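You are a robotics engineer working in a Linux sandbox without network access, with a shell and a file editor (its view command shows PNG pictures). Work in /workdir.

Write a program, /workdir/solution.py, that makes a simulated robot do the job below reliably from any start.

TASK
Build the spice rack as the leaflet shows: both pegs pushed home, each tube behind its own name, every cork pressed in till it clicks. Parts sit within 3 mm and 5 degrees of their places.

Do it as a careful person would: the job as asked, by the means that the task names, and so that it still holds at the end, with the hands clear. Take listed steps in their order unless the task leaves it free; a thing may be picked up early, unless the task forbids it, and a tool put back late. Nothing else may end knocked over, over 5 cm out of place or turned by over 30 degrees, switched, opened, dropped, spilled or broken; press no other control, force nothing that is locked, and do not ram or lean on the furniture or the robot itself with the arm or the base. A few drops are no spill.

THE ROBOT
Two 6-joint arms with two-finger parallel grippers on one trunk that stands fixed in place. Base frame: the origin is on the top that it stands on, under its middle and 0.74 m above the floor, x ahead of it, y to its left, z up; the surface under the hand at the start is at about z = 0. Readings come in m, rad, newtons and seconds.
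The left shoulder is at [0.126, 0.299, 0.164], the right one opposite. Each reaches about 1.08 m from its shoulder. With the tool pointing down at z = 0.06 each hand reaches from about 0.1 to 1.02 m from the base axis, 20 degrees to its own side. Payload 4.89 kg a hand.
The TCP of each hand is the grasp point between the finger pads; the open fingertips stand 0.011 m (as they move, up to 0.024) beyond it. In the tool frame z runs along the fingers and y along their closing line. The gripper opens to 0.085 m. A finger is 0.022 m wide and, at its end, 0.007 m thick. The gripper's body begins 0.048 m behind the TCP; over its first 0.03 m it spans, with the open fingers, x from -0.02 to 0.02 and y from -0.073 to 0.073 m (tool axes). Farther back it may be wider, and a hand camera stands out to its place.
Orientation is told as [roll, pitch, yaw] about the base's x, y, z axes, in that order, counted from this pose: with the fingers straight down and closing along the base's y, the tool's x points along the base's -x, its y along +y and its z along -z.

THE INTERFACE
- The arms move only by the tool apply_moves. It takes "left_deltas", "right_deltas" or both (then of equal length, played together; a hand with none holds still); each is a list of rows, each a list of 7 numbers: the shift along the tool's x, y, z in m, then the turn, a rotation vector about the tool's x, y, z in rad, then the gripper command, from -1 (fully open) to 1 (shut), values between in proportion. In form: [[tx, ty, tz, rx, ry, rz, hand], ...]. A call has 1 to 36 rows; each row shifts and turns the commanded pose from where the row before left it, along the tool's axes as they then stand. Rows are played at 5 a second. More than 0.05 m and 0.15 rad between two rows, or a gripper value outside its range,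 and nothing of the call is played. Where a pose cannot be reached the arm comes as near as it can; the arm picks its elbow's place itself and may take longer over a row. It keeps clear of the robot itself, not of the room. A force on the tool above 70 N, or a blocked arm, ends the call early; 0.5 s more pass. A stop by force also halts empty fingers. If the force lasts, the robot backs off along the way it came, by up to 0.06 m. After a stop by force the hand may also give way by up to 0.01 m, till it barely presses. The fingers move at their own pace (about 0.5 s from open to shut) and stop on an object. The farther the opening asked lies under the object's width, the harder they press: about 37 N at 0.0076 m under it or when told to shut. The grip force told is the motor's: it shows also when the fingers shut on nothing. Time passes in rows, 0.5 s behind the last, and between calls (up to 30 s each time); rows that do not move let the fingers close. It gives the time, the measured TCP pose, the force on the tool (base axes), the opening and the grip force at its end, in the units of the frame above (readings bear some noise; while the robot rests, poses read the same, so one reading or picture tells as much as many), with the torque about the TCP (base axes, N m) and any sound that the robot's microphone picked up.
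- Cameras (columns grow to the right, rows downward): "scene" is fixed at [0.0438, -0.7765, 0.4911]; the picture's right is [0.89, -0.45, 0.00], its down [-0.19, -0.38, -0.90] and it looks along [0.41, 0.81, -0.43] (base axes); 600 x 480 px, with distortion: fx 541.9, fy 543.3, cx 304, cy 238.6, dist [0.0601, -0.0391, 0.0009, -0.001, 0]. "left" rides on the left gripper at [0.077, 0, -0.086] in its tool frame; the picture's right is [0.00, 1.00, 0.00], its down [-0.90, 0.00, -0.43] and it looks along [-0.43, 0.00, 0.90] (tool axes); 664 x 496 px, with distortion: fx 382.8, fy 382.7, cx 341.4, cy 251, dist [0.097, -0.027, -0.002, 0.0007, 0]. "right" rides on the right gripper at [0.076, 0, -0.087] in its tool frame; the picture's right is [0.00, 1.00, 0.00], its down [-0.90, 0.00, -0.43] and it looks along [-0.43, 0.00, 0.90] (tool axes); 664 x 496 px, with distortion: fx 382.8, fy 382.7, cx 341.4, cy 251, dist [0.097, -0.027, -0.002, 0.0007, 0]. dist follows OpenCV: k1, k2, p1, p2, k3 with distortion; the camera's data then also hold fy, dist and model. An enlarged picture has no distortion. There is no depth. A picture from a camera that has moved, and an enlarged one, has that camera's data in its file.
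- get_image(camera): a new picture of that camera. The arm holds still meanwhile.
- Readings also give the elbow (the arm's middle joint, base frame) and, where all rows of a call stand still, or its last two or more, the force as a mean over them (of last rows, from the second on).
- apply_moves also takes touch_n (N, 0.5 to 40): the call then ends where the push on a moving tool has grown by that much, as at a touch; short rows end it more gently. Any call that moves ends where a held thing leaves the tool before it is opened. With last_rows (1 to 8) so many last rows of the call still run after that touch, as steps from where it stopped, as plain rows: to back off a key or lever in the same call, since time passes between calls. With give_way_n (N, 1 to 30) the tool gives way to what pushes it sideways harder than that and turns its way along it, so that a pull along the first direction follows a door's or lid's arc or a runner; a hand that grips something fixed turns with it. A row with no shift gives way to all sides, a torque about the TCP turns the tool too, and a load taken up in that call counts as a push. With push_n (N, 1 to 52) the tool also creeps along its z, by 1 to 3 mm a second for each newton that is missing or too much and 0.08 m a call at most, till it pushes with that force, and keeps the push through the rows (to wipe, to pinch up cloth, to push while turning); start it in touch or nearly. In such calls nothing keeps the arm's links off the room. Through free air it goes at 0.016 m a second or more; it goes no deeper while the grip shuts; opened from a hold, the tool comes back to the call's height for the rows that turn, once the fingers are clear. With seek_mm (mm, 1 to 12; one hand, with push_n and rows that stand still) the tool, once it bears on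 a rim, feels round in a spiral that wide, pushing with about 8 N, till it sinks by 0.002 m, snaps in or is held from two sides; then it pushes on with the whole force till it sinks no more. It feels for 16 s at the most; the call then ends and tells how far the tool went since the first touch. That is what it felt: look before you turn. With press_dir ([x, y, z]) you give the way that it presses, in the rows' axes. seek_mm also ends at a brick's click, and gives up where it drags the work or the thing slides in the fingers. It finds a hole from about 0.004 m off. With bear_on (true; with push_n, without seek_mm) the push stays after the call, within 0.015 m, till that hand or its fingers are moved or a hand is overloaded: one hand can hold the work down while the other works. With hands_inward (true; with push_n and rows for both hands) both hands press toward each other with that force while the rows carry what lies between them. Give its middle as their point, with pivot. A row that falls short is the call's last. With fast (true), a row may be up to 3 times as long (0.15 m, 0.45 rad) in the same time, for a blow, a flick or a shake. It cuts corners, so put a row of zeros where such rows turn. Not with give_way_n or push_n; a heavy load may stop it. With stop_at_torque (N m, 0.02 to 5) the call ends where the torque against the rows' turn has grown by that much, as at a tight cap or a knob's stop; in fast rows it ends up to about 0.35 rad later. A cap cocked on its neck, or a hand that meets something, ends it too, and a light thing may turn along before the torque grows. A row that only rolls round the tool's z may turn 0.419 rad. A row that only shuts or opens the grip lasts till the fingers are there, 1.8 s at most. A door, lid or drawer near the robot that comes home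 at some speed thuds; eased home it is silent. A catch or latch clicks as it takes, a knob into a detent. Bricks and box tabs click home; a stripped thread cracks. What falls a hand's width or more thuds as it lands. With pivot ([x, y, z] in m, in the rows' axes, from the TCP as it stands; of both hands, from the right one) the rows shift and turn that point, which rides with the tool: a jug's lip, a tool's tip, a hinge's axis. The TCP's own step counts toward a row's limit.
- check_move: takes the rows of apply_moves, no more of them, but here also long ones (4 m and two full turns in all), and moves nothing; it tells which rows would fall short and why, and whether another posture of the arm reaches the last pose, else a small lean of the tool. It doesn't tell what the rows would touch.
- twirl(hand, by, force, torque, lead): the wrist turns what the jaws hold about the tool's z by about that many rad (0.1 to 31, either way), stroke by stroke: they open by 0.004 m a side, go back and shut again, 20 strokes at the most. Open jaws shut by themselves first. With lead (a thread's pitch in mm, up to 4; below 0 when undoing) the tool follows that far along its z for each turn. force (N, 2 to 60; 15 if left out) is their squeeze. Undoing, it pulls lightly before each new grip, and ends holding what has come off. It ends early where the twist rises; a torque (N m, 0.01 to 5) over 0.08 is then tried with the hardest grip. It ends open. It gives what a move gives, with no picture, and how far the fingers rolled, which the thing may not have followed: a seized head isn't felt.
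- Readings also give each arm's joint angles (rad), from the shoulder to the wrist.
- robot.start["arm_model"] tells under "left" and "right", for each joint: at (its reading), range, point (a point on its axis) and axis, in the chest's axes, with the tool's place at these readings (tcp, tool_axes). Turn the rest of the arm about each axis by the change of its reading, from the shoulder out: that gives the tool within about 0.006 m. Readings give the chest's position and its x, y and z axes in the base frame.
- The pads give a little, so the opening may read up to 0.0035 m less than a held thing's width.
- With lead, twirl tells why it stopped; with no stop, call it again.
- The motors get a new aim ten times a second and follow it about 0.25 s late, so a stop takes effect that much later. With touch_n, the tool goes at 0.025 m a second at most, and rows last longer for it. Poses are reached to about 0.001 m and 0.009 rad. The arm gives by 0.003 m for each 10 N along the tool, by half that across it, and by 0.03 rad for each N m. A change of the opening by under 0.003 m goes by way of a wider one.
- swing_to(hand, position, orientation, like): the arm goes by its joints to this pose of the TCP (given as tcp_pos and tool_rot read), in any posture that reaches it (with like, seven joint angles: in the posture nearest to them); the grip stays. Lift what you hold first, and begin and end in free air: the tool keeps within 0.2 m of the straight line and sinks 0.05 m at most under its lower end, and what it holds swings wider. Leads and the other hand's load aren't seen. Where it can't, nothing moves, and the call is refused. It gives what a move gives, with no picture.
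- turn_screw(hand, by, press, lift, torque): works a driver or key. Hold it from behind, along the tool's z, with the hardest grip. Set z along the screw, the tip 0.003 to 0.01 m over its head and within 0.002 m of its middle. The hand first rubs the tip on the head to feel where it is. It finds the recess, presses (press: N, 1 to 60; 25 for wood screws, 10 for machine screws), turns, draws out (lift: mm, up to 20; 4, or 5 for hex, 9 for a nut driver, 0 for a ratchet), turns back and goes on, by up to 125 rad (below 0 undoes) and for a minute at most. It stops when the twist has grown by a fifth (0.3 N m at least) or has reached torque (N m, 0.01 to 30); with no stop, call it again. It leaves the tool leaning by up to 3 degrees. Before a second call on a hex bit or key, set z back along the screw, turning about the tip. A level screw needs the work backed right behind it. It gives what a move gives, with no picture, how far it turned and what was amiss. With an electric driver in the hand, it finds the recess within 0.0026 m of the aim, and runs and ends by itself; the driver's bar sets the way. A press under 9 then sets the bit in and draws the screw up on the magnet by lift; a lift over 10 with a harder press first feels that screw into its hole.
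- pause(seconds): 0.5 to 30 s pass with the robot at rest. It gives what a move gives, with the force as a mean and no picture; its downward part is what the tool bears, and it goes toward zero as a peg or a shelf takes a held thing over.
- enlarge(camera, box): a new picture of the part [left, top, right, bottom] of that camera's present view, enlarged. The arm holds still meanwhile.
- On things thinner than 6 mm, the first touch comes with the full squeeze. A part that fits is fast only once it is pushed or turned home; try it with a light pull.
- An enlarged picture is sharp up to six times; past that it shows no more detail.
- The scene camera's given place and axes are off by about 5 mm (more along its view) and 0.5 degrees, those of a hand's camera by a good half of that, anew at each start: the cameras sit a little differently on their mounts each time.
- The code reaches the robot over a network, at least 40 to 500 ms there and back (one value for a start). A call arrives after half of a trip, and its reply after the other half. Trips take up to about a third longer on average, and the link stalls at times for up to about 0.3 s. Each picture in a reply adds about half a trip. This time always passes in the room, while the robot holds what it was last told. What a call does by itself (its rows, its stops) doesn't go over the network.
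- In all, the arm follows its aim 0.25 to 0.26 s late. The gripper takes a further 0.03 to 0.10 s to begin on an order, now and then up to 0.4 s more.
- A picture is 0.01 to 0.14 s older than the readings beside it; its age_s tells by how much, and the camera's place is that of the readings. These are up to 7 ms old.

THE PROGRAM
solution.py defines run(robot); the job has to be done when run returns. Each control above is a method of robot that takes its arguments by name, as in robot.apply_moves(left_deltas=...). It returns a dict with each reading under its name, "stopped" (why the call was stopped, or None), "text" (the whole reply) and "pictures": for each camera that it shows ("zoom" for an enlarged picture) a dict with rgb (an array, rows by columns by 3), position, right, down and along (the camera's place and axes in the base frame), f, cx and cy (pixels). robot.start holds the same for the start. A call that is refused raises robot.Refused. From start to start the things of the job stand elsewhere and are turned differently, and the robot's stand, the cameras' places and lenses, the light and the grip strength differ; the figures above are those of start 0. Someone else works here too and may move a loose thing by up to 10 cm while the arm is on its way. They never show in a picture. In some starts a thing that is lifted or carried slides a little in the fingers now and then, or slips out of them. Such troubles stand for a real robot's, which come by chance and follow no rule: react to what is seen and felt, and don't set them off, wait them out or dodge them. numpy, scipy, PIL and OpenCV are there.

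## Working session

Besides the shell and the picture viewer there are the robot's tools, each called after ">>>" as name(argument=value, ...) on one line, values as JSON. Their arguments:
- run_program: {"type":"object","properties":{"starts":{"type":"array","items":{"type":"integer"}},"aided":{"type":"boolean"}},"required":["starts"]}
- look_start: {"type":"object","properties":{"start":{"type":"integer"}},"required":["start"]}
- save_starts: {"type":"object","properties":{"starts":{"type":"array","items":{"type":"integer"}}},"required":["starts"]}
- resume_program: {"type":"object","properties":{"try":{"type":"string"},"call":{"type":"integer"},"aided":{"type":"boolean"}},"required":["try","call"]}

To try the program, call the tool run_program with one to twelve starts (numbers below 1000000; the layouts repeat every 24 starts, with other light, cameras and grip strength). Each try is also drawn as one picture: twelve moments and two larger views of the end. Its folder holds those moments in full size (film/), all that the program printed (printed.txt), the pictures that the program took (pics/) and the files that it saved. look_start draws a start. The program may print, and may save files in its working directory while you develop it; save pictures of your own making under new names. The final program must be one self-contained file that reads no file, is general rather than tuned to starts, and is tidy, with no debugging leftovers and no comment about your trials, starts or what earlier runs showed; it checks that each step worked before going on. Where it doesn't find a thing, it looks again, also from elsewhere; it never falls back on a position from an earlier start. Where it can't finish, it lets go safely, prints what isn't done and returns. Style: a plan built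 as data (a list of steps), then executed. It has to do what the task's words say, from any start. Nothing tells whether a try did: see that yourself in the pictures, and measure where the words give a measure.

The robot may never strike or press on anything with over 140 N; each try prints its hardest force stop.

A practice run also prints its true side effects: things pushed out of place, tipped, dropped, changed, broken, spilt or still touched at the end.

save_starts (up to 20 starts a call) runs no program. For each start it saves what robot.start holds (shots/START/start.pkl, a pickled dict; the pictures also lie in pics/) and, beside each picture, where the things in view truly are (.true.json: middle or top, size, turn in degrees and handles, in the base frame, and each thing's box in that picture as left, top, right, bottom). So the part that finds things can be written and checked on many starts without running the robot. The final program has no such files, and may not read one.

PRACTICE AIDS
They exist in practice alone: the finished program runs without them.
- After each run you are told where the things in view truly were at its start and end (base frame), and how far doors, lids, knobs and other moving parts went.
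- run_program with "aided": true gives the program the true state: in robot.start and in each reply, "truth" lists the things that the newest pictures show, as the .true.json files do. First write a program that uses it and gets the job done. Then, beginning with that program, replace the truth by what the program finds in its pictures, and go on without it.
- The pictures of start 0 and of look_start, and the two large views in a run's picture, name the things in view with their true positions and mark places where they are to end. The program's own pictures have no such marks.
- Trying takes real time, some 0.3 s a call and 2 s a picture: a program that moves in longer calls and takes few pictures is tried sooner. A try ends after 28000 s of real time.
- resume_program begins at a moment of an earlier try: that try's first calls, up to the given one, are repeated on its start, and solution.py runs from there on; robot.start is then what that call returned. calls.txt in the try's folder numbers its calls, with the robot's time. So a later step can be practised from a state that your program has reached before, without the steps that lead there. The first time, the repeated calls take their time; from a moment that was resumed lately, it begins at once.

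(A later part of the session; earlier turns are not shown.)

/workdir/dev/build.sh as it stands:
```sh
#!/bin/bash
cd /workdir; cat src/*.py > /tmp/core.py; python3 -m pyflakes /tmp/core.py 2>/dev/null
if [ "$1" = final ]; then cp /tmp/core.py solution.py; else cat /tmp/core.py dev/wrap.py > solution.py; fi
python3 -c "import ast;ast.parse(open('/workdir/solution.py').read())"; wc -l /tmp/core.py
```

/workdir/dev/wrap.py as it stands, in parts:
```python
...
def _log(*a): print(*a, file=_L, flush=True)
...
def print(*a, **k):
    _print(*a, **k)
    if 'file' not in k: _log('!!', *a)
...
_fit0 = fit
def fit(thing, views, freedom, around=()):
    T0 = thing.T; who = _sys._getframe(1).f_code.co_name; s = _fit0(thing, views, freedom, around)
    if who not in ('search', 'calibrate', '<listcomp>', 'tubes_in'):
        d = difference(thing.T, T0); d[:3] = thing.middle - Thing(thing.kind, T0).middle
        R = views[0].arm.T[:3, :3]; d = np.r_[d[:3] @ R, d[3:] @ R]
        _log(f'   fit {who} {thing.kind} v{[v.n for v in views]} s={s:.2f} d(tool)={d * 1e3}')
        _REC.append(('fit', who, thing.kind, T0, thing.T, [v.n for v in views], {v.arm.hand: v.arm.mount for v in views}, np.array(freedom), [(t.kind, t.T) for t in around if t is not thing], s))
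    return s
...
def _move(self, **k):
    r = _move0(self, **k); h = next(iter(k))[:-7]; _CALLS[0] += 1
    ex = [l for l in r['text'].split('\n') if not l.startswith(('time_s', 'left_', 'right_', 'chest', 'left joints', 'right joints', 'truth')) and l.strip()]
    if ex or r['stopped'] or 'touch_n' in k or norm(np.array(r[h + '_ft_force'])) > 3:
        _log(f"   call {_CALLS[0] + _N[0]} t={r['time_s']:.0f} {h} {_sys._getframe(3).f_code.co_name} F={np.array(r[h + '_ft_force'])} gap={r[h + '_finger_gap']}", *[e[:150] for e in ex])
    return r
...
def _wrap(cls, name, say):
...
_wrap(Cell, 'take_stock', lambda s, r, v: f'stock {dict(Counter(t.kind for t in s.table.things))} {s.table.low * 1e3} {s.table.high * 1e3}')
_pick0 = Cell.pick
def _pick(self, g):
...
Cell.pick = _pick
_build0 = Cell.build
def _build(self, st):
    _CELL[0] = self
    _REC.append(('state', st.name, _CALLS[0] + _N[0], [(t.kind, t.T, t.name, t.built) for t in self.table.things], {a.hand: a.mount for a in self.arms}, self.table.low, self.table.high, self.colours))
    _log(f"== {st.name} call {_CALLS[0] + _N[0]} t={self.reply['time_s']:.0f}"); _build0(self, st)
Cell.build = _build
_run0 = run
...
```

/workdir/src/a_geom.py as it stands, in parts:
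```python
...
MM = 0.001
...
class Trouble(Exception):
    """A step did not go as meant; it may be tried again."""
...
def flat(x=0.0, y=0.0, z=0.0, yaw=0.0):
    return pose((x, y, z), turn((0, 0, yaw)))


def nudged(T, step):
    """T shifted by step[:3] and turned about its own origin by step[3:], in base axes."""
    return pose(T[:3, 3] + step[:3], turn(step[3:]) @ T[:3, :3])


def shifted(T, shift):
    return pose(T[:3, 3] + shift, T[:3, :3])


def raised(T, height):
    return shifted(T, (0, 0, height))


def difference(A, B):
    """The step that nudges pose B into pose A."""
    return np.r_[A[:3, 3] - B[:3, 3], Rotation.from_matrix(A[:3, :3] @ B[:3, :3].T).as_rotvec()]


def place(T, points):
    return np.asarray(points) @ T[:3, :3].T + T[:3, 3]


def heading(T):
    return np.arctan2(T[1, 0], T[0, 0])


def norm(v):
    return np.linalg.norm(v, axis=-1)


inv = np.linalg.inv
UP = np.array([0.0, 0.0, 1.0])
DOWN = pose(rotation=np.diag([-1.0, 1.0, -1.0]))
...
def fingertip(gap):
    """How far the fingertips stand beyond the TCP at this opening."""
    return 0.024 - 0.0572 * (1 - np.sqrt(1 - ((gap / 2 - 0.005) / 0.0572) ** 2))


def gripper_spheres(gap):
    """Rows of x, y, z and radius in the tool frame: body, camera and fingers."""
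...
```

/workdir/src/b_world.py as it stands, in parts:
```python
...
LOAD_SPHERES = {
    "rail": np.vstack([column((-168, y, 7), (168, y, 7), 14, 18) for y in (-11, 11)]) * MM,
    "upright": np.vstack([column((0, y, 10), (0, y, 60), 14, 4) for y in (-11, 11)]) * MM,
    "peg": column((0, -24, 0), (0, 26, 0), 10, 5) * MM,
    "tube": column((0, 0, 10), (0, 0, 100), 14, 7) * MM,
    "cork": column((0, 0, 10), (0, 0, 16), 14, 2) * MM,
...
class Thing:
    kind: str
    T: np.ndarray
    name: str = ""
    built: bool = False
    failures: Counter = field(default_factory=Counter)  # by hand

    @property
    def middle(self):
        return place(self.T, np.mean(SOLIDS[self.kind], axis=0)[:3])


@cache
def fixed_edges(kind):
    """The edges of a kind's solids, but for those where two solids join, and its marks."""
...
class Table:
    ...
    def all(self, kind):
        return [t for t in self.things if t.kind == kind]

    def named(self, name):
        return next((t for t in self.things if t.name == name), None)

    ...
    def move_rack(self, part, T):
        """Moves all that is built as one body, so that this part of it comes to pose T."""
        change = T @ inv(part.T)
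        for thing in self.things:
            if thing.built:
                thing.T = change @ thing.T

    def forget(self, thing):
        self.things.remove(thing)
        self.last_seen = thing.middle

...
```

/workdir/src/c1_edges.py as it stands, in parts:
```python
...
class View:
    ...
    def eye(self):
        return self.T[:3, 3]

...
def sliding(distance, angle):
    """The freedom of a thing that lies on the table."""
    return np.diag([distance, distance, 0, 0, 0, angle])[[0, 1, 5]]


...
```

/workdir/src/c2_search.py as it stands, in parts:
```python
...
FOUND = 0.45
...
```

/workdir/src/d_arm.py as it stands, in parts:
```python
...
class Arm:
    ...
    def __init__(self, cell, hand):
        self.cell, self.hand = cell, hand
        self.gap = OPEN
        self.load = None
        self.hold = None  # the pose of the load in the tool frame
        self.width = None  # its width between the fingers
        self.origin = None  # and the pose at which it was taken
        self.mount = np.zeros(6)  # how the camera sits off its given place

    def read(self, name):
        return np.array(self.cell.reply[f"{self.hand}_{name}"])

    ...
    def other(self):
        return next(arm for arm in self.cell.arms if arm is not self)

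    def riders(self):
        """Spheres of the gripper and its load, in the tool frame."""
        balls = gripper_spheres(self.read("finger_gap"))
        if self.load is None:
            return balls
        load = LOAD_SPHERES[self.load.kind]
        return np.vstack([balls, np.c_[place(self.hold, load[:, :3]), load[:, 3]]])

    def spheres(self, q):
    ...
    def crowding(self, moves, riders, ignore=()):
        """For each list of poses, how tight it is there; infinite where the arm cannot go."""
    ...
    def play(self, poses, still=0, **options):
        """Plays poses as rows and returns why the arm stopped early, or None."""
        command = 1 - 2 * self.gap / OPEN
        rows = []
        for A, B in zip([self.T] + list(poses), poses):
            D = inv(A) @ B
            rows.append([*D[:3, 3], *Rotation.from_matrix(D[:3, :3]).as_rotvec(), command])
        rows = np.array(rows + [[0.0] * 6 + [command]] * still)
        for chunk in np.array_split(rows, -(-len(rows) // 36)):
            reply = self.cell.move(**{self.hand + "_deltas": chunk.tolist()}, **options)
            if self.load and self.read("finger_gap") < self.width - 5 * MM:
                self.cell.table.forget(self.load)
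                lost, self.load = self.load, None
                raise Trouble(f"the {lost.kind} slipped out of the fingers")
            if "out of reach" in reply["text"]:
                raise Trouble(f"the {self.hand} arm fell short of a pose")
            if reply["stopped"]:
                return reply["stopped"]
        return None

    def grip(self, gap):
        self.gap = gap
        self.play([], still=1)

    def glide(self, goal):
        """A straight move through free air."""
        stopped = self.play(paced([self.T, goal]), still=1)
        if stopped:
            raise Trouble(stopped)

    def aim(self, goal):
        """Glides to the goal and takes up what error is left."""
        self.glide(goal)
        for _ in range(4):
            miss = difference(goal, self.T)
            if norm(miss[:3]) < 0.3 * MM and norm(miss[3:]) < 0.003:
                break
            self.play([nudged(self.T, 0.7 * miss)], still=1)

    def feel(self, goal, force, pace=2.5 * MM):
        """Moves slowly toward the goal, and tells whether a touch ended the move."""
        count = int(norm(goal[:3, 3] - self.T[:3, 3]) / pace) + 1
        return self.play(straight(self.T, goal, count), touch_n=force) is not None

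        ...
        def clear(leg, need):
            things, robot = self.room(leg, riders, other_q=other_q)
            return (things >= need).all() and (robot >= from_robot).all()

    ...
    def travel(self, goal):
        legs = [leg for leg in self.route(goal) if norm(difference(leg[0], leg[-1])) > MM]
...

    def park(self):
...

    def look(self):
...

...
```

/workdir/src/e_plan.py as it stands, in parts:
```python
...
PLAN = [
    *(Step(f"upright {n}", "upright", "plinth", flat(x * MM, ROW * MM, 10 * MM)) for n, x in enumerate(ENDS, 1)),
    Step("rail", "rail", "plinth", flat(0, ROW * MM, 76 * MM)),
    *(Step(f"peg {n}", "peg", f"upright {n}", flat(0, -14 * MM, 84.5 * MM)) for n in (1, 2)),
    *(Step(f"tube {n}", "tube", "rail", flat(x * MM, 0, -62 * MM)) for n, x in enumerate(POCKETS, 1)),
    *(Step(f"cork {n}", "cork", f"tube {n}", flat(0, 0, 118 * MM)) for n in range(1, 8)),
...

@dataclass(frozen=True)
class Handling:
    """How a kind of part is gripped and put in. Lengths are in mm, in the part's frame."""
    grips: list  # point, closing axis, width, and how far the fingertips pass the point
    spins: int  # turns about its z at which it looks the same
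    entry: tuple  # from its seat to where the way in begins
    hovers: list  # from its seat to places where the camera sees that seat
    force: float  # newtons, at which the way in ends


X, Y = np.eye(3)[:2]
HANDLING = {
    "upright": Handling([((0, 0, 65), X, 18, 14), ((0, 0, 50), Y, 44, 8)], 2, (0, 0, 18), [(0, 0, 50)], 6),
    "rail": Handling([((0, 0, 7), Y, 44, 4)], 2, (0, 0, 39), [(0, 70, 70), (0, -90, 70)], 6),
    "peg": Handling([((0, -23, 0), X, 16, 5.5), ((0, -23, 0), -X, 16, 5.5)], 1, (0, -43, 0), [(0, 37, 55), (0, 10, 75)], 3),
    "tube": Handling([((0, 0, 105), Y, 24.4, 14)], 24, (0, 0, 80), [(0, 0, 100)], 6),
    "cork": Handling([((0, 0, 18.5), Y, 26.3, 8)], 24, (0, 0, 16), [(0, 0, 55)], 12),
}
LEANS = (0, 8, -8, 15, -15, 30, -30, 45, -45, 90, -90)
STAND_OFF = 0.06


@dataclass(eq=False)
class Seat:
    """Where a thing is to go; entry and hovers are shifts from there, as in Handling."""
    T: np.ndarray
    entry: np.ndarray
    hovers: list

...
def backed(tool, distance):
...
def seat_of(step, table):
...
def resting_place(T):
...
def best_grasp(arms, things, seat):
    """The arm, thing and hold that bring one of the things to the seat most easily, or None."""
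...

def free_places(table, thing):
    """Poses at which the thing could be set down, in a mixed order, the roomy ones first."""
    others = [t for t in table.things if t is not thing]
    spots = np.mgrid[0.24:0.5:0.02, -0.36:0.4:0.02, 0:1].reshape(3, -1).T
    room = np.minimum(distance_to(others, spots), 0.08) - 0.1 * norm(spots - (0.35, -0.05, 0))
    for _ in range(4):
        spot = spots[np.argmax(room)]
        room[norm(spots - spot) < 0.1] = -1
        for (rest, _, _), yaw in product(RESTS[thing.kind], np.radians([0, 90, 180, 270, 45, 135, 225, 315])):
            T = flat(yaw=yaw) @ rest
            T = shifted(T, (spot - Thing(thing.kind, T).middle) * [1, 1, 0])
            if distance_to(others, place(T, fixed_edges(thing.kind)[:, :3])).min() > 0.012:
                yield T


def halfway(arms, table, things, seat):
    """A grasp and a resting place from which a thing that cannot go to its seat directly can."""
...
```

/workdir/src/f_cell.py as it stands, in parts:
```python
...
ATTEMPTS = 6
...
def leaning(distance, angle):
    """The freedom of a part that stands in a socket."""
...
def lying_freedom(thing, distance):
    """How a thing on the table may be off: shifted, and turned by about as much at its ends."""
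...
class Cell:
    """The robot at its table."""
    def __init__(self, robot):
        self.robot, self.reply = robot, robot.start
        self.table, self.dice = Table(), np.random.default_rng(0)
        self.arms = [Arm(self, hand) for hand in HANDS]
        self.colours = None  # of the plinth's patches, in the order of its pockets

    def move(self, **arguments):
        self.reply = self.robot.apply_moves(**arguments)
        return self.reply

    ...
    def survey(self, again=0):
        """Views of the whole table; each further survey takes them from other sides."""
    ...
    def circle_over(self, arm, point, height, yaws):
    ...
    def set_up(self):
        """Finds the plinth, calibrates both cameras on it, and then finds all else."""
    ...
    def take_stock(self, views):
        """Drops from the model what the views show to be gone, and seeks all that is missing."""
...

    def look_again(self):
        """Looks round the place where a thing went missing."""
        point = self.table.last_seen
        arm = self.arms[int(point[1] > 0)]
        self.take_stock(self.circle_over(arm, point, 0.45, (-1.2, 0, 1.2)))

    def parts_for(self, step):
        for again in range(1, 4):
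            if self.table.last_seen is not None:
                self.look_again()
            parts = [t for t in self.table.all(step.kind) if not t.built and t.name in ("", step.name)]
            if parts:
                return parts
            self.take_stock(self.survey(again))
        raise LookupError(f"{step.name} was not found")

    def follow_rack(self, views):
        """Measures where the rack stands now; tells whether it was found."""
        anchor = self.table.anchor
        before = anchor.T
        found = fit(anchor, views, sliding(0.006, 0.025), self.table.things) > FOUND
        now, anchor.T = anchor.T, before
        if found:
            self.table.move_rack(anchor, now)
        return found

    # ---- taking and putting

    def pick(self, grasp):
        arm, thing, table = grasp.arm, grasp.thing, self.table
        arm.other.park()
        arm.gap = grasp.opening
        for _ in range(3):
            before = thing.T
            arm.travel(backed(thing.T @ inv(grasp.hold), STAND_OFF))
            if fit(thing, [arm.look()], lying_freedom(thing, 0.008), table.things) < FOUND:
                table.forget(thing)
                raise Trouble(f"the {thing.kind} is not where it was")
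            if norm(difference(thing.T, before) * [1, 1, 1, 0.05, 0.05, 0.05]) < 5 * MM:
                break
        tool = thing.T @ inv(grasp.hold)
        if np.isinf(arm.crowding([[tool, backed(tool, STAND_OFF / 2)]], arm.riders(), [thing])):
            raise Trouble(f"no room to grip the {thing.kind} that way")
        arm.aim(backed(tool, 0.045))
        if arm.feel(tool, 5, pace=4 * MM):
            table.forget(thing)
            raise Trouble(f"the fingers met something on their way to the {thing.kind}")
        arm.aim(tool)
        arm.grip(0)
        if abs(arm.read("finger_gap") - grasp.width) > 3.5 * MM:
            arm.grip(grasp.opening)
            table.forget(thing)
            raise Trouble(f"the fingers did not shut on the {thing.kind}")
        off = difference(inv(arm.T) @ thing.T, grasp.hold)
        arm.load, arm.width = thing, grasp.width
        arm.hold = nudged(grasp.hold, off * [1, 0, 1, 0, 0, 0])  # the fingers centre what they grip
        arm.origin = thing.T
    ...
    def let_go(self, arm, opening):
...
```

```bash
cd /workdir; python3 - <<'EOF'
p='src/d_arm.py'; s=open(p).read()
s=s.replace('''        self.width = None  # its width between the fingers
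        self.origin = None  # and the pose at which it was taken
''','''        self.origin = None  # and the pose at which it was taken
''')
s=s.replace('''        """Spheres of the gripper and its load, in the tool frame."""
        balls = gripper_spheres(self.read("finger_gap"))
        if self.load is None:
            return balls
        load = LOAD_SPHERES[self.load.kind]
        return np.vstack([balls, np.c_[place(self.hold, load[:, :3]), load[:, 3]]])
''','''        """Spheres of the gripper and its load, in the tool frame, with room for the load to slide."""
        balls = gripper_spheres(self.read("finger_gap"))
        if self.load is None:
            return balls
        load = LOAD_SPHERES[self.load.kind]
        slid = [place(shifted(self.hold, slide * UP), load[:, :3]) for slide in (0, 0.6 * self.overlap)]
        return np.vstack([balls] + [np.c_[centres, load[:, 3]] for centres in slid])
''')
s=s.replace('''    def riders(self):''','''    @property
    def overlap(self):
        """How far the load reaches in between the fingers."""
        return fingertip(self.read("finger_gap")) - place(self.hold, fixed_edges(self.load.kind)[:, :3])[:, 2].min()

    def riders(self):''')
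s=s.replace('''            if self.load and self.read("finger_gap") < self.width - 5 * MM:
                self.cell.table.forget(self.load)
                lost, self.load = self.load, None
                raise Trouble(f"the {lost.kind} slipped out of the fingers")
''','''            if self.load and self.read("finger_gap") < 4 * MM:
                lost = self.let_go(0.03)
                self.cell.table.forget(lost)
                raise Trouble(f"the {lost.kind} slipped out of the fingers")
''')
s=s.replace('''    def glide(self, goal):''','''    def let_go(self, gap):
        thing, self.load = self.load, None
        thing.T = self.T @ self.hold
        self.grip(gap)
        return thing

    def glide(self, goal):''')
s=s.replace('''        """Glides to the goal and takes up what error is left."""
        self.glide(goal)
        for _ in range(4):''','''        """Takes up what error a move to the goal has left."""
        for _ in range(4):''')
s=s.replace('''    def feel(self, goal, force, pace=2.5 * MM):
        """Moves slowly toward the goal, and tells whether a touch ended the move."""
        count = int(norm(goal[:3, 3] - self.T[:3, 3]) / pace) + 1
''','''    def feel(self, goal, force=5, pace=5 * MM):
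        """Moves slowly toward the goal, and tells whether a touch ended the move."""
        step = difference(goal, self.T)
        count = int(max(norm(step[:3]) / pace, norm(step[3:]) / 0.05)) + 1
''')
open(p,'w').write(s)

p='src/e_plan.py'; s=open(p).read()
a=s.index('@dataclass(frozen=True)\nclass Handling'); b=s.index('LEANS =')
s=s[:a]+'''@dataclass(frozen=True)
class Handling:
    """How a kind of part is gripped and put in. Lengths are in mm, in the part's frame."""
    grips: list  # point, closing axis, width, and how far the fingertips pass the point
    spins: int  # turns about its z at which it looks the same
    hovers: list  # from its seat to places where the camera sees that seat
    entry: tuple  # from its seat to where the way in begins
    caught: float  # this near to its seat it stays in when let go
    push: tuple  # where the shut fingertips push it home
    force: float = 6  # newtons, at which the way in ends
    release: float = -1.5  # how far short of its seat the hand aims to let go


X, Y = np.eye(3)[:2]
HANDLING = {
    "upright": Handling([((0, 0, 65), X, 18, 14), ((0, 0, 50), Y, 44, 8)], spins=2, hovers=[(0, 0, 60)],
                        entry=(0, 0, 18), caught=7, push=(0, 0, 101)),
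    "rail": Handling([((0, 0, 7), Y, 44, 4)], spins=2, hovers=[(0, 70, 70), (0, -90, 70)],
                     entry=(0, 0, 39), caught=20, push=(20, 0, 14)),
    "peg": Handling([((0, -23, 0), X, 16, 5.5), ((0, -23, 0), -X, 16, 5.5)], spins=1,
                    hovers=[(0, 37, 55), (0, 10, 75)], entry=(0, -43, 0), caught=22, push=(0, -43, -4),
                    force=3, release=14),  # a gripped peg would jam if it went all the way
    "tube": Handling([((0, 0, 105), Y, 24.4, 18)], spins=24, hovers=[(0, 0, 120)],
                     entry=(0, 0, 80), caught=5, push=(0, 0, 130)),
    "cork": Handling([((0, 0, 18.5), Y, 26.3, 8)], spins=24, hovers=[(0, 0, 55)],
                     entry=(0, 0, 16), caught=7, push=(0, 0, 25), force=15),
}
'''+s[b:]
s=s.replace('''    hovers: list


@dataclass(eq=False)
class Grasp:''','''    hovers: list

    @property
    def out(self):
        return self.entry / norm(self.entry)


@dataclass(eq=False)
class Grasp:''')
s=s.replace('''def free_places(''','''def best_push(arms, thing, seat, reach):
    """The arm and tool pose with which shut fingertips push the thing home from that far out."""
    tips = place(seat.T, np.array(HANDLING[thing.kind].push) * MM)
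    yaws = heading(seat.T) + np.radians([90, 270] if thing.kind == "peg" else [0, 90, 180, 270])
    tools = [flat(*tips + fingertip(0) * UP, yaw) @ DOWN for yaw in yaws]
    starts = [shifted(tool, reach * seat.out) for tool in tools]
    moves = [[tool, start, backed(start, STAND_OFF)] for tool, start in zip(tools, starts)]
    costs = np.array([arm.crowding(moves, gripper_spheres(0), [thing])
                      + [0.1 * norm(difference(tool, arm.T) * [5, 5, 5, 1, 1, 1]) for tool in tools] for arm in arms])
    i, j = np.unravel_index(np.argmin(costs), costs.shape)
    if np.isinf(costs[i, j]):
        raise Trouble(f"no room to push the {thing.kind} home")
    return arms[i], tools[j]


def free_places(''')
open(p,'w').write(s)

p='src/f_cell.py'; s=open(p).read()
a=s.index('    def look_again(self):')
s=s[:a]+'''    def follow_rack(self, views):
        """Measures where the rack stands now; tells whether it was found."""
        anchor = self.table.anchor
        before = anchor.T
        found = fit(anchor, views, sliding(0.006, 0.025), self.table.things) > FOUND
        now, anchor.T = anchor.T, before
        if found:
            self.table.move_rack(anchor, now)
        return found

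    def stands_out(self, step, views):
        """How far the step's part is seen to stand out of its seat, or None if it is not in it."""
        self.follow_rack(views)
        seat, others = seat_of(step, self.table), [t for t in self.table.things if t.name != step.name]
        freedom = np.array([np.r_[0.004 * seat.out, 0, 0, 0], *leaning(0.001, 0.02)])
        guesses = [Thing(step.kind, shifted(seat.T, out * MM * seat.out))
                   for out in range(0, HANDLING[step.kind].caught + 4, 7)]
        scores = [fit(guess, views, freedom, others) for guess in guesses]
        return difference(guesses[np.argmax(scores)].T, seat.T)[:3] @ seat.out if max(scores) > FOUND else None

    def seek(self, step):
        """Looks again, first near by and then all over, till a part for the step is known."""
        table = self.table
        for again in range(4):
            if table.last_seen is not None:
                views = self.circle_over(self.arms[int(table.last_seen[1] > 0)], table.last_seen, 0.45, (-1.2, 0, 1.2))
            elif table.parts_for(step):
                return
            else:
                views = self.survey(again + 1)
            self.take_stock(views)
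            if not table.parts_for(step) and self.stands_out(step, views) is not None:
                table.things.append(Thing(step.kind, seat_of(step, table).T, step.name, built=True))
        if not table.parts_for(step):
            raise LookupError(f"no part for {step.name} was found")

    # ---- taking and putting

    def pick(self, grasp):
        arm, thing, table = grasp.arm, grasp.thing, self.table
        arm.other.park()
        arm.gap = grasp.opening
        for _ in range(3):
            before = thing.T
            arm.travel(backed(thing.T @ inv(grasp.hold), STAND_OFF))
            if fit(thing, [arm.look()], lying_freedom(thing, 0.008), table.things) < FOUND:
                table.forget(thing)
                raise Trouble(f"the {thing.kind} is not where it was")
            if norm(difference(thing.T, before) * [1, 1, 1, 0.05, 0.05, 0.05]) < 5 * MM:
                break
        tool = thing.T @ inv(grasp.hold)
        if np.isinf(arm.crowding([[tool, backed(tool, STAND_OFF / 2)]], arm.riders(), [thing])):
            raise Trouble(f"no room to grip the {thing.kind} that way")
        arm.glide(backed(tool, STAND_OFF - 5 * MM))
        if arm.feel(tool):
            table.forget(thing)
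            raise Trouble(f"the fingers met something on their way to the {thing.kind}")
        arm.grip(0)
        if abs(arm.read("finger_gap") - grasp.width) > 3.5 * MM:
            arm.grip(grasp.opening)
            table.forget(thing)
            raise Trouble(f"the fingers did not shut on the {thing.kind}")
        off = difference(inv(arm.T) @ thing.T, grasp.hold)
        arm.load, arm.origin = thing, thing.T
        arm.hold = nudged(grasp.hold, off * [1, 0, 1, 0, 1, 0])  # the fingers centre and square what they grip
        if arm.feel(raised(arm.T, 0.03), 20):
            raise Trouble(f"the {thing.kind} does not come free")

    def measure_hold(self, arm, view):
        """Measures how the load sits in the fingers, where it may have slid or swung."""
        load, tool = arm.load, arm.T
        others, T = [t for t in self.table.things if t is not load], tool @ arm.hold
        x, y, z = tool[:3, :3].T
        lever = T[:3, 3] - place(tool, (0, 0, 0.015))
        freedom = np.array([0.15 * np.r_[np.cross(y, lever), y], np.r_[0.005 * z, 0, 0, 0],
                            np.r_[0.003 * x, 0, 0, 0], np.r_[0.001 * y, 0, 0, 0]])
        guesses = [Thing(load.kind, T)]
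        scores = [fit(guesses[0], [view], freedom[2:], others) + 0.05]
        for slide in np.arange(0, arm.overlap, 0.008):
            guesses.append(Thing(load.kind, raised(T, -slide)))
            scores.append(fit(guesses[-1], [view], freedom, others))
        if max(scores) < FOUND:
            raise Trouble(f"the {load.kind} is not seen as it should be in the fingers")
        load.T = guesses[np.argmax(scores)].T
        arm.hold = inv(tool) @ load.T

    def measure_seat(self, step, view):
        table = self.table
        if not self.follow_rack([view]):
            table.last_seen = table.anchor.middle
            raise Trouble("the rack is not where it was")
        base = table.named(step.onto)
        if base is not table.anchor and base.kind != "plinth":
            if fit(base, [view], np.array(leaning(0.001, 0.03)), table.things) < FOUND:
                raise Trouble(f"{base.name} is not seen in its place")

    def lead_in(self, arm, goal, seat, force, release):
        """Brings the tool from above to the goal by way of the entry; returns how far it fell short."""
        start, end = shifted(goal, seat.entry), shifted(goal, release * MM * seat.out)
        if np.isinf(arm.crowding([[start, end]], gripper_spheres(arm.read("finger_gap") + 7 * MM))):
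            raise Trouble(f"no room to put the {arm.load.kind} in that way")
        arm.glide(raised(start, max(0, arm.T[2, 3] - start[2, 3])))
        if not arm.feel(start):
            arm.aim(start)
            arm.feel(end, force, pace=2.5 * MM)
        return difference(arm.T, goal)[:3] @ seat.out

    def set_down(self, arm, T, opening):
        """Puts the load down on the table, or back into the holder, at pose T."""
        spot = resting_place(T)
        arm.travel(shifted(T @ inv(arm.hold), spot.hovers[0]))
        with suppress(Trouble):
            self.measure_hold(arm, arm.look())
        self.lead_in(arm, T @ inv(arm.hold), spot, force=3, release=-1.5)
        arm.let_go(opening).T = T
        arm.glide(backed(arm.T, STAND_OFF))

    def put_in(self, grasp, step):
        """Brings the load into its seat and lets go; tells whether it was felt to be home."""
        arm, thing, table, handling = grasp.arm, grasp.thing, self.table, HANDLING[step.kind]
        for _ in range(3):
            seat = seat_of(step, table)
            arm.travel(shifted(seat.T @ grasp.spin @ inv(arm.hold), seat.hovers[grasp.hover]))
            view = arm.look()
            self.measure_hold(arm, view)
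            self.measure_seat(step, view)
            seat, self.clicked = seat_of(step, table), False
            short = self.lead_in(arm, seat.T @ grasp.spin @ inv(arm.hold), seat, handling.force, handling.release)
            if self.clicked or short < handling.caught * MM:
                arm.let_go(grasp.opening)
                thing.T, thing.name, thing.built = seat.T, step.name, True
                arm.glide(backed(arm.T, STAND_OFF))
                return self.clicked if step.kind == "cork" else short < 1.5 * MM
            print(f"{step.name}: stopped {short / MM:.0f} mm short of its seat")
            arm.feel(shifted(arm.T, max(0, 1.1 * norm(seat.entry) - short) * seat.out), 10)
        raise Trouble("it does not go in")

    def push_home(self, step, out):
        """Pushes a part that stands out of its seat with shut fingers; tells whether it got home."""
        thing, seat, reach = self.table.named(step.name), seat_of(step, self.table), max(out, 0) + 6 * MM
        arm, tool = best_push(self.arms, thing, seat, reach)
        if arm is not self.busy:
            arm.other.park()
        self.busy, arm.gap = arm, 0
        start = shifted(tool, reach * seat.out)
        arm.travel(backed(start, STAND_OFF))
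        if not arm.feel(start):
            arm.feel(shifted(tool, -1.5 * MM * seat.out), 1.5 * HANDLING[step.kind].force, pace=1.5 * MM)
        short = difference(arm.T, tool)[:3] @ seat.out
        arm.glide(shifted(arm.T, 6 * MM * seat.out))
        arm.gap = 0.05
        arm.glide(backed(arm.T, STAND_OFF))
        return short < 1.5 * MM

    def bring(self, step):
        """Fetches a part for the step and puts it in; tells whether it was felt to be home."""
        for _ in range(3):
            parts, seat = self.table.parts_for(step), seat_of(step, self.table)
            grasp, spot = best_grasp(self.arms, parts, seat), None
            if grasp is None:
                grasp, spot = halfway(self.arms, self.table, parts, seat)
            self.busy = grasp.arm
            grasp.thing.failures[grasp.arm.hand] += 0.7
            self.pick(grasp)
            if spot is None:
                return self.put_in(grasp, step)
            self.set_down(grasp.arm, spot.T @ grasp.spin, grasp.opening)
        raise Trouble(f"the {step.kind} could not be turned the right way")

    def check(self, step):
        """Looks, from elsewhere too if need be, how far the step's part stands out of its seat."""
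        thing = self.table.named(step.name)
        out = self.stands_out(step, [self.busy.look()])
        if out is None:
            out = self.stands_out(step, self.circle_over(self.busy, thing.middle, 0.36, (-1.2, 0, 1.2)))
        if out is None:
            self.table.forget(thing)
            raise Trouble("it is not in its seat")
        return out

    def build(self, step):
        self.seek(step)
        home = not self.table.parts_for(step)[0].built and self.bring(step)
        for _ in range(3):
            out = self.check(step)
            if home and out < 2.5 * MM:
                return
            home = self.push_home(step, out)
        raise Trouble("it does not go home")

    def make_safe(self):
        """Puts down what a hand holds, and lifts that hand clear."""
        arm = self.busy
        spots = [arm.origin, *free_places(self.table, arm.load)] if arm.load else []
        for T in spots:
            if arm.load:
                with suppress(Trouble):
                    self.set_down(arm, T, arm.read("finger_gap") + 8 * MM)
        with suppress(Trouble):
            arm.glide(raised(arm.T, np.clip(0.22 - arm.T[2, 3], 0, 0.08)))

    def carry_out(self, step):
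        """Tries a step anew after each trouble; tells whether it was done."""
        for _ in range(ATTEMPTS):
            try:
                self.build(step)
                return True
            except Trouble as trouble:
                print(f"{step.name}: {trouble}")
                self.make_safe()
        return False


def run(robot):
    cell, left = Cell(robot), list(PLAN)
    try:
        cell.set_up()
        for step in PLAN:
            if cell.carry_out(step):
                left.remove(step)
            elif not any(part.built for part in cell.table.parts_for(step)):
                break
    except (Trouble, LookupError, robot.Refused) as trouble:
        print("Stopped:", trouble)
        cell.make_safe()
    for arm in cell.arms:
        with suppress(Trouble):
            arm.park()
    print("Not done: " + ", ".join(step.name for step in left) if left else "The rack is built.")
'''
s=s.replace('''        self.colours = None  # of the plinth's patches, in the order of its pockets

    def move(self, **arguments):
        self.reply = self.robot.apply_moves(**arguments)
''','''        self.busy = self.arms[0]  # the arm that works on the present step
        self.colours = None  # of the plinth's patches, in the order of its pockets
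        self.clicked = False

    def move(self, **arguments):
        self.reply = self.robot.apply_moves(**arguments)
        self.clicked |= "snap" in self.reply["text"]
''')
open(p,'w').write(s)

p='src/b_world.py'; s=open(p).read()
s=s.replace('''    @property
    def anchor(self):''','''    def parts_for(self, step):
        """The part that has the step's name, or else the nameless ones of its kind."""
        parts = self.all(step.kind)
        return [t for t in parts if t.name == step.name] or [t for t in parts if not t.name]

    @property
    def anchor(self):''')
open(p,'w').write(s)

p='dev/wrap.py'; s=open(p).read()
s=s.replace('''    if who not in ('search', 'calibrate', '<listcomp>', 'tubes_in'):''','''    if who == '<listcomp>': who = _sys._getframe(2).f_code.co_name
    if who not in ('search', 'calibrate', 'tubes_in'):''')
s=s.replace('''        _log(f'   fit {who} {thing.kind} v{[v.n for v in views]} s={s:.2f} d(tool)={d * 1e3}')''','''        _log(f'   fit {who} {thing.kind} v{[v.n for v in views] if len(views) < 4 else len(views)} s={s:.2f} d={d * 1e3}')''')
s=s.replace("'right joints', 'truth'))","'right joints', 'truth', 'stops so far'))")
s=s.replace("*[e[:150] for e in ex])","*[e[:110] for e in ex])")
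s=s.replace("_build0 = Cell.build","_build0 = Cell.carry_out").replace("Cell.build = _build","Cell.carry_out = _build").replace("; _build0(self, st)","; return _build0(self, st)")
s=s.replace("_pick0 = Cell.pick","""_wrap(Cell, 'stands_out', lambda s, r, *a: f'   out {r if r is None else round(r * 1e3, 1)}')
_wrap(Cell, 'push_home', lambda s, r, *a: f'   pushed {r}')
_mh0 = Cell.measure_hold
def _mh(self, arm, view):
    h = arm.hold; k = arm.load.kind; m = Thing(k, h).middle; _mh0(self, arm, view); d = difference(arm.hold, h); d[:3] = Thing(k, arm.hold).middle - m
    _log(f'   HOLD {k} v{view.n} {d * 1e3}')
    if self.table.named('rail'):
        p = Thing('plinth', self.table.named('plinth').T); r = Thing('rail', self.table.named('rail').T); o = [t for t in self.table.things if t.kind not in ('plinth', 'rail')]
        sp = _fit0(p, [view], sliding(0.006, 0.025), o + [r]); sr = _fit0(r, [view], sliding(0.006, 0.025), o)
        x = place(inv(p.T), arm.load.middle)[0]; _log(f'   rail on plinth {sp:.2f} {sr:.2f} {place(inv(p.T) @ r.T, (x, 0, 0))[:2] * 1e3 - (x * 1e3, 10.5)}')
Cell.measure_hold = _mh
_pick0 = Cell.pick""")
open(p,'w').write(s)
EOF
dev/build.sh
```

```text
1488 /tmp/core.py
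```

```bash
cd /workdir; sed -i 's/product(RESTS\[thing.kind\], /product(RESTS.get(thing.kind, []), /' src/e_plan.py; dev/build.sh
```

```text
1488 /tmp/core.py
```

>>> run_program(starts=[0,1,2])

```text
start 0: the program ran to its end; ended at 1178 s after 559 calls; force stops 0; side effects: none; picture: runs/018_start0/film.png
truly, at the start (base frame, m): slate plinth middle [0.29, 0.102, 0.012], turned -89.0 degrees; oak upright middle [0.318, -0.203, 0.051], turned 105.0 degrees; walnut peg middle [0.472, 0.208, 0.008], turned 157.0 degrees; oak upright middle [0.305, -0.389, 0.051], turned -29.0 degrees; walnut peg middle [0.459, -0.06, 0.008], turned -107.0 degrees; oak rail middle [0.38, 0.086, 0.007], turned -91.0 degrees; red pepper tube middle [0.376, 0.415, 0.073], turned -84.0 degrees; oregano tube middle [0.431, 0.447, 0.073], turned -84.0 degrees; turmeric tube middle [0.371, 0.469, 0.073], turned -84.0 degrees; cajun tube middle [0.426, 0.501, 0.073], turned -84.0 degrees; garlic tube middle [0.365, 0.522, 0.073], turned -84.0 degrees; cayenne tube middle [0.381, 0.361, 0.073], turned -84.0 degrees; curry tube middle [0.436, 0.394, 0.073], turned -84.0 degrees; cork stopper middle [0.438, 0.11, 0.013], turned 73.0 degrees; cork stopper middle [0.531, -0.232, 0.013], turned 41.0 degrees; cork stopper middle [0.31, -0.273, 0.013], turned -142.0 degrees
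truly, at the end (base frame, m): slate plinth middle [0.29, 0.102, 0.012], turned -89.0 degrees; oak upright middle [0.299, 0.26, 0.061], turned 91.0 degrees; walnut peg middle [0.284, 0.26, 0.094], turned -90.0 degrees; oak upright middle [0.304, -0.056, 0.061], turned 91.0 degrees; walnut peg middle [0.29, -0.056, 0.094], turned -91.0 degrees; oak rail middle [0.301, 0.102, 0.083], turned -89.0 degrees; red pepper tube middle [0.299, 0.221, 0.079], turned -84.0 degrees; oregano tube middle [0.3, 0.181, 0.079], turned -90.0 degrees; turmeric tube middle [0.3, 0.142, 0.079], turned -89.0 degrees; cajun tube middle [0.301, 0.102, 0.079], turned -92.0 degrees; garlic tube middle [0.302, 0.061, 0.079], turned -90.0 degrees; cayenne tube middle [0.303, 0.022, 0.079], turned -89.0 degrees; curry tube middle [0.303, -0.017, 0.079], turned -88.0 degrees; cork stopper middle [0.299, 0.221, 0.145], turned 83.0 degrees; cork stopper middle [0.3, 0.181, 0.145], turned 25.0 degrees; cork stopper middle [0.3, 0.142, 0.145], turned -116.0 degrees
tube 3: stopped 6 mm short of its seat
tube 3: it does not go home
tube 3: it does not go home
tube 3: it does not go home
tube 3: it does not go home
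tube 6: it does not go home
The rack is built.
real 2275s cpu 48s calls 458 pics 101

start 1: the program ran to its end; ended at 1324 s after 664 calls; force stops 0; side effects: none; picture: runs/018_start1/film.png
truly, at the start (base frame, m): slate plinth middle [0.235, 0.108, 0.012], turned -94.0 degrees; oak upright middle [0.452, -0.376, 0.051], turned -153.0 degrees; walnut peg middle [0.444, 0.216, 0.008], turned -164.0 degrees; oak upright middle [0.267, -0.299, 0.051], turned -23.0 degrees; walnut peg middle [0.446, 0.028, 0.008], turned -100.0 degrees; oak rail middle [0.361, 0.111, 0.007], turned -87.0 degrees; red pepper tube middle [0.408, 0.388, 0.073], turned -55.0 degrees; oregano tube middle [0.44, 0.443, 0.073], turned -55.0 degrees; turmeric tube middle [0.377, 0.433, 0.073], turned -55.0 degrees; cajun tube middle [0.41, 0.488, 0.073], turned -55.0 degrees; garlic tube middle [0.347, 0.477, 0.073], turned -55.0 degrees; cayenne tube middle [0.439, 0.344, 0.073], turned -55.0 degrees; curry tube middle [0.471, 0.399, 0.073], turned -55.0 degrees; cork stopper middle [0.539, -0.18, 0.013], turned -65.0 degrees; cork stopper middle [0.188, -0.219, 0.013], turned -59.0 degrees; cork stopper middle [0.495, -0.064, 0.013], turned 97.0 degrees
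truly, at the end (base frame, m): slate plinth middle [0.235, 0.108, 0.012], turned -94.0 degrees; oak upright middle [0.234, -0.05, 0.061], turned -94.0 degrees; walnut peg middle [0.243, 0.266, 0.094], turned -95.0 degrees; oak upright middle [0.258, 0.265, 0.061], turned 86.0 degrees; walnut peg middle [0.22, -0.049, 0.094], turned -95.0 degrees; oak rail middle [0.246, 0.108, 0.083], turned -94.0 degrees; red pepper tube middle [0.254, 0.228, 0.079], turned -95.0 degrees; oregano tube middle [0.252, 0.187, 0.088], turned -97.0 degrees; turmeric tube middle [0.249, 0.148, 0.079], turned -95.0 degrees; cajun tube middle [0.246, 0.108, 0.079], turned -94.0 degrees; garlic tube middle [0.243, 0.067, 0.079], turned -96.0 degrees; cayenne tube middle [0.24, 0.027, 0.079], turned -95.0 degrees; curry tube middle [0.237, -0.012, 0.079], turned -95.0 degrees; cork stopper middle [0.24, 0.027, 0.145], turned 176.0 degrees; cork stopper middle [0.249, 0.148, 0.145], turned -6.0 degrees; cork stopper middle [0.243, 0.067, 0.145], turned -40.0 degrees
peg 2: stopped 32 mm short of its seat
tube 1: stopped 7 mm short of its seat
tube 2: it does not go home
tube 2: it does not go home
tube 2: it does not go home
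tube 2: it does not go home
tube 2: it does not go home
tube 2: it does not go home
tube 3: stopped 6 mm short of its seat
tube 6: stopped 6 mm short of its seat
cork 2: the fingers did not shut on the cork
cork 7: the left arm fell short of a pose
cork 7: the left arm fell short of a pose
cork 7: the cork is not where it was
cork 7: the cork is not where it was
cork 7: the cork is not where it was
cork 7: the cork is not where it was
Not done: tube 2, cork 7
real 2792s cpu 64s calls 546 pics 118

start 2: the program ran to its end; ended at 1203 s after 663 calls; force stops 0; side effects: none; picture: runs/018_start2/film.png
truly, at the start (base frame, m): slate plinth middle [0.288, 0.014, 0.012], turned -87.0 degrees; oak upright middle [0.198, -0.05, 0.051], turned 119.0 degrees; walnut peg middle [0.487, 0.058, 0.008], turned -79.0 degrees; oak upright middle [0.121, -0.072, 0.051], turned 51.0 degrees; walnut peg middle [0.468, -0.133, 0.008], turned -90.0 degrees; oak rail middle [0.385, -0.031, 0.007], turned 93.0 degrees; red pepper tube middle [0.409, 0.254, 0.073], turned -94.0 degrees; oregano tube middle [0.469, 0.278, 0.073], turned -94.0 degrees; turmeric tube middle [0.413, 0.308, 0.073], turned -94.0 degrees; cajun tube middle [0.472, 0.331, 0.073], turned -94.0 degrees; garlic tube middle [0.416, 0.362, 0.073], turned -94.0 degrees; cayenne tube middle [0.406, 0.2, 0.073], turned -94.0 degrees; curry tube middle [0.466, 0.224, 0.073], turned -94.0 degrees; cork stopper middle [0.193, 0.006, 0.013], turned 65.0 degrees; cork stopper middle [0.321, -0.521, 0.013], turned 59.0 degrees; cork stopper middle [0.51, -0.396, 0.013], turned 78.0 degrees
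truly, at the end (base frame, m): slate plinth middle [0.288, 0.014, 0.012], turned -87.0 degrees; oak upright middle [0.291, 0.172, 0.061], turned 93.0 degrees; walnut peg middle [0.276, 0.171, 0.094], turned -87.0 degrees; oak upright middle [0.306, -0.144, 0.061], turned 93.0 degrees; walnut peg middle [0.292, -0.144, 0.094], turned -87.0 degrees; oak rail middle [0.298, 0.014, 0.083], turned 93.0 degrees; red pepper tube middle [0.292, 0.134, 0.079], turned -89.0 degrees; oregano tube middle [0.294, 0.094, 0.079], turned -85.0 degrees; turmeric tube middle [0.297, 0.053, 0.079], turned -87.0 degrees; cajun tube middle [0.299, 0.014, 0.079], turned -88.0 degrees; garlic tube middle [0.3, -0.025, 0.079], turned -87.0 degrees; cayenne tube middle [0.302, -0.066, 0.079], turned -86.0 degrees; curry tube middle [0.304, -0.106, 0.079], turned -88.0 degrees; cork stopper middle [0.297, 0.053, 0.145], turned 67.0 degrees; cork stopper middle [0.302, -0.066, 0.145], turned 163.0 degrees; cork stopper middle [0.299, 0.014, 0.145], turned 138.0 degrees
tube 3: it does not go home
tube 3: it does not go home
tube 3: it does not go home
tube 3: it does not go home
tube 3: it does not go home
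tube 3: it does not go home
tube 5: it does not go home
tube 5: it does not go home
tube 5: it does not go home
tube 5: it does not go home
tube 5: it does not go home
tube 5: it does not go home
Not done: tube 3, tube 5
real 2333s cpu 53s calls 547 pics 116
```

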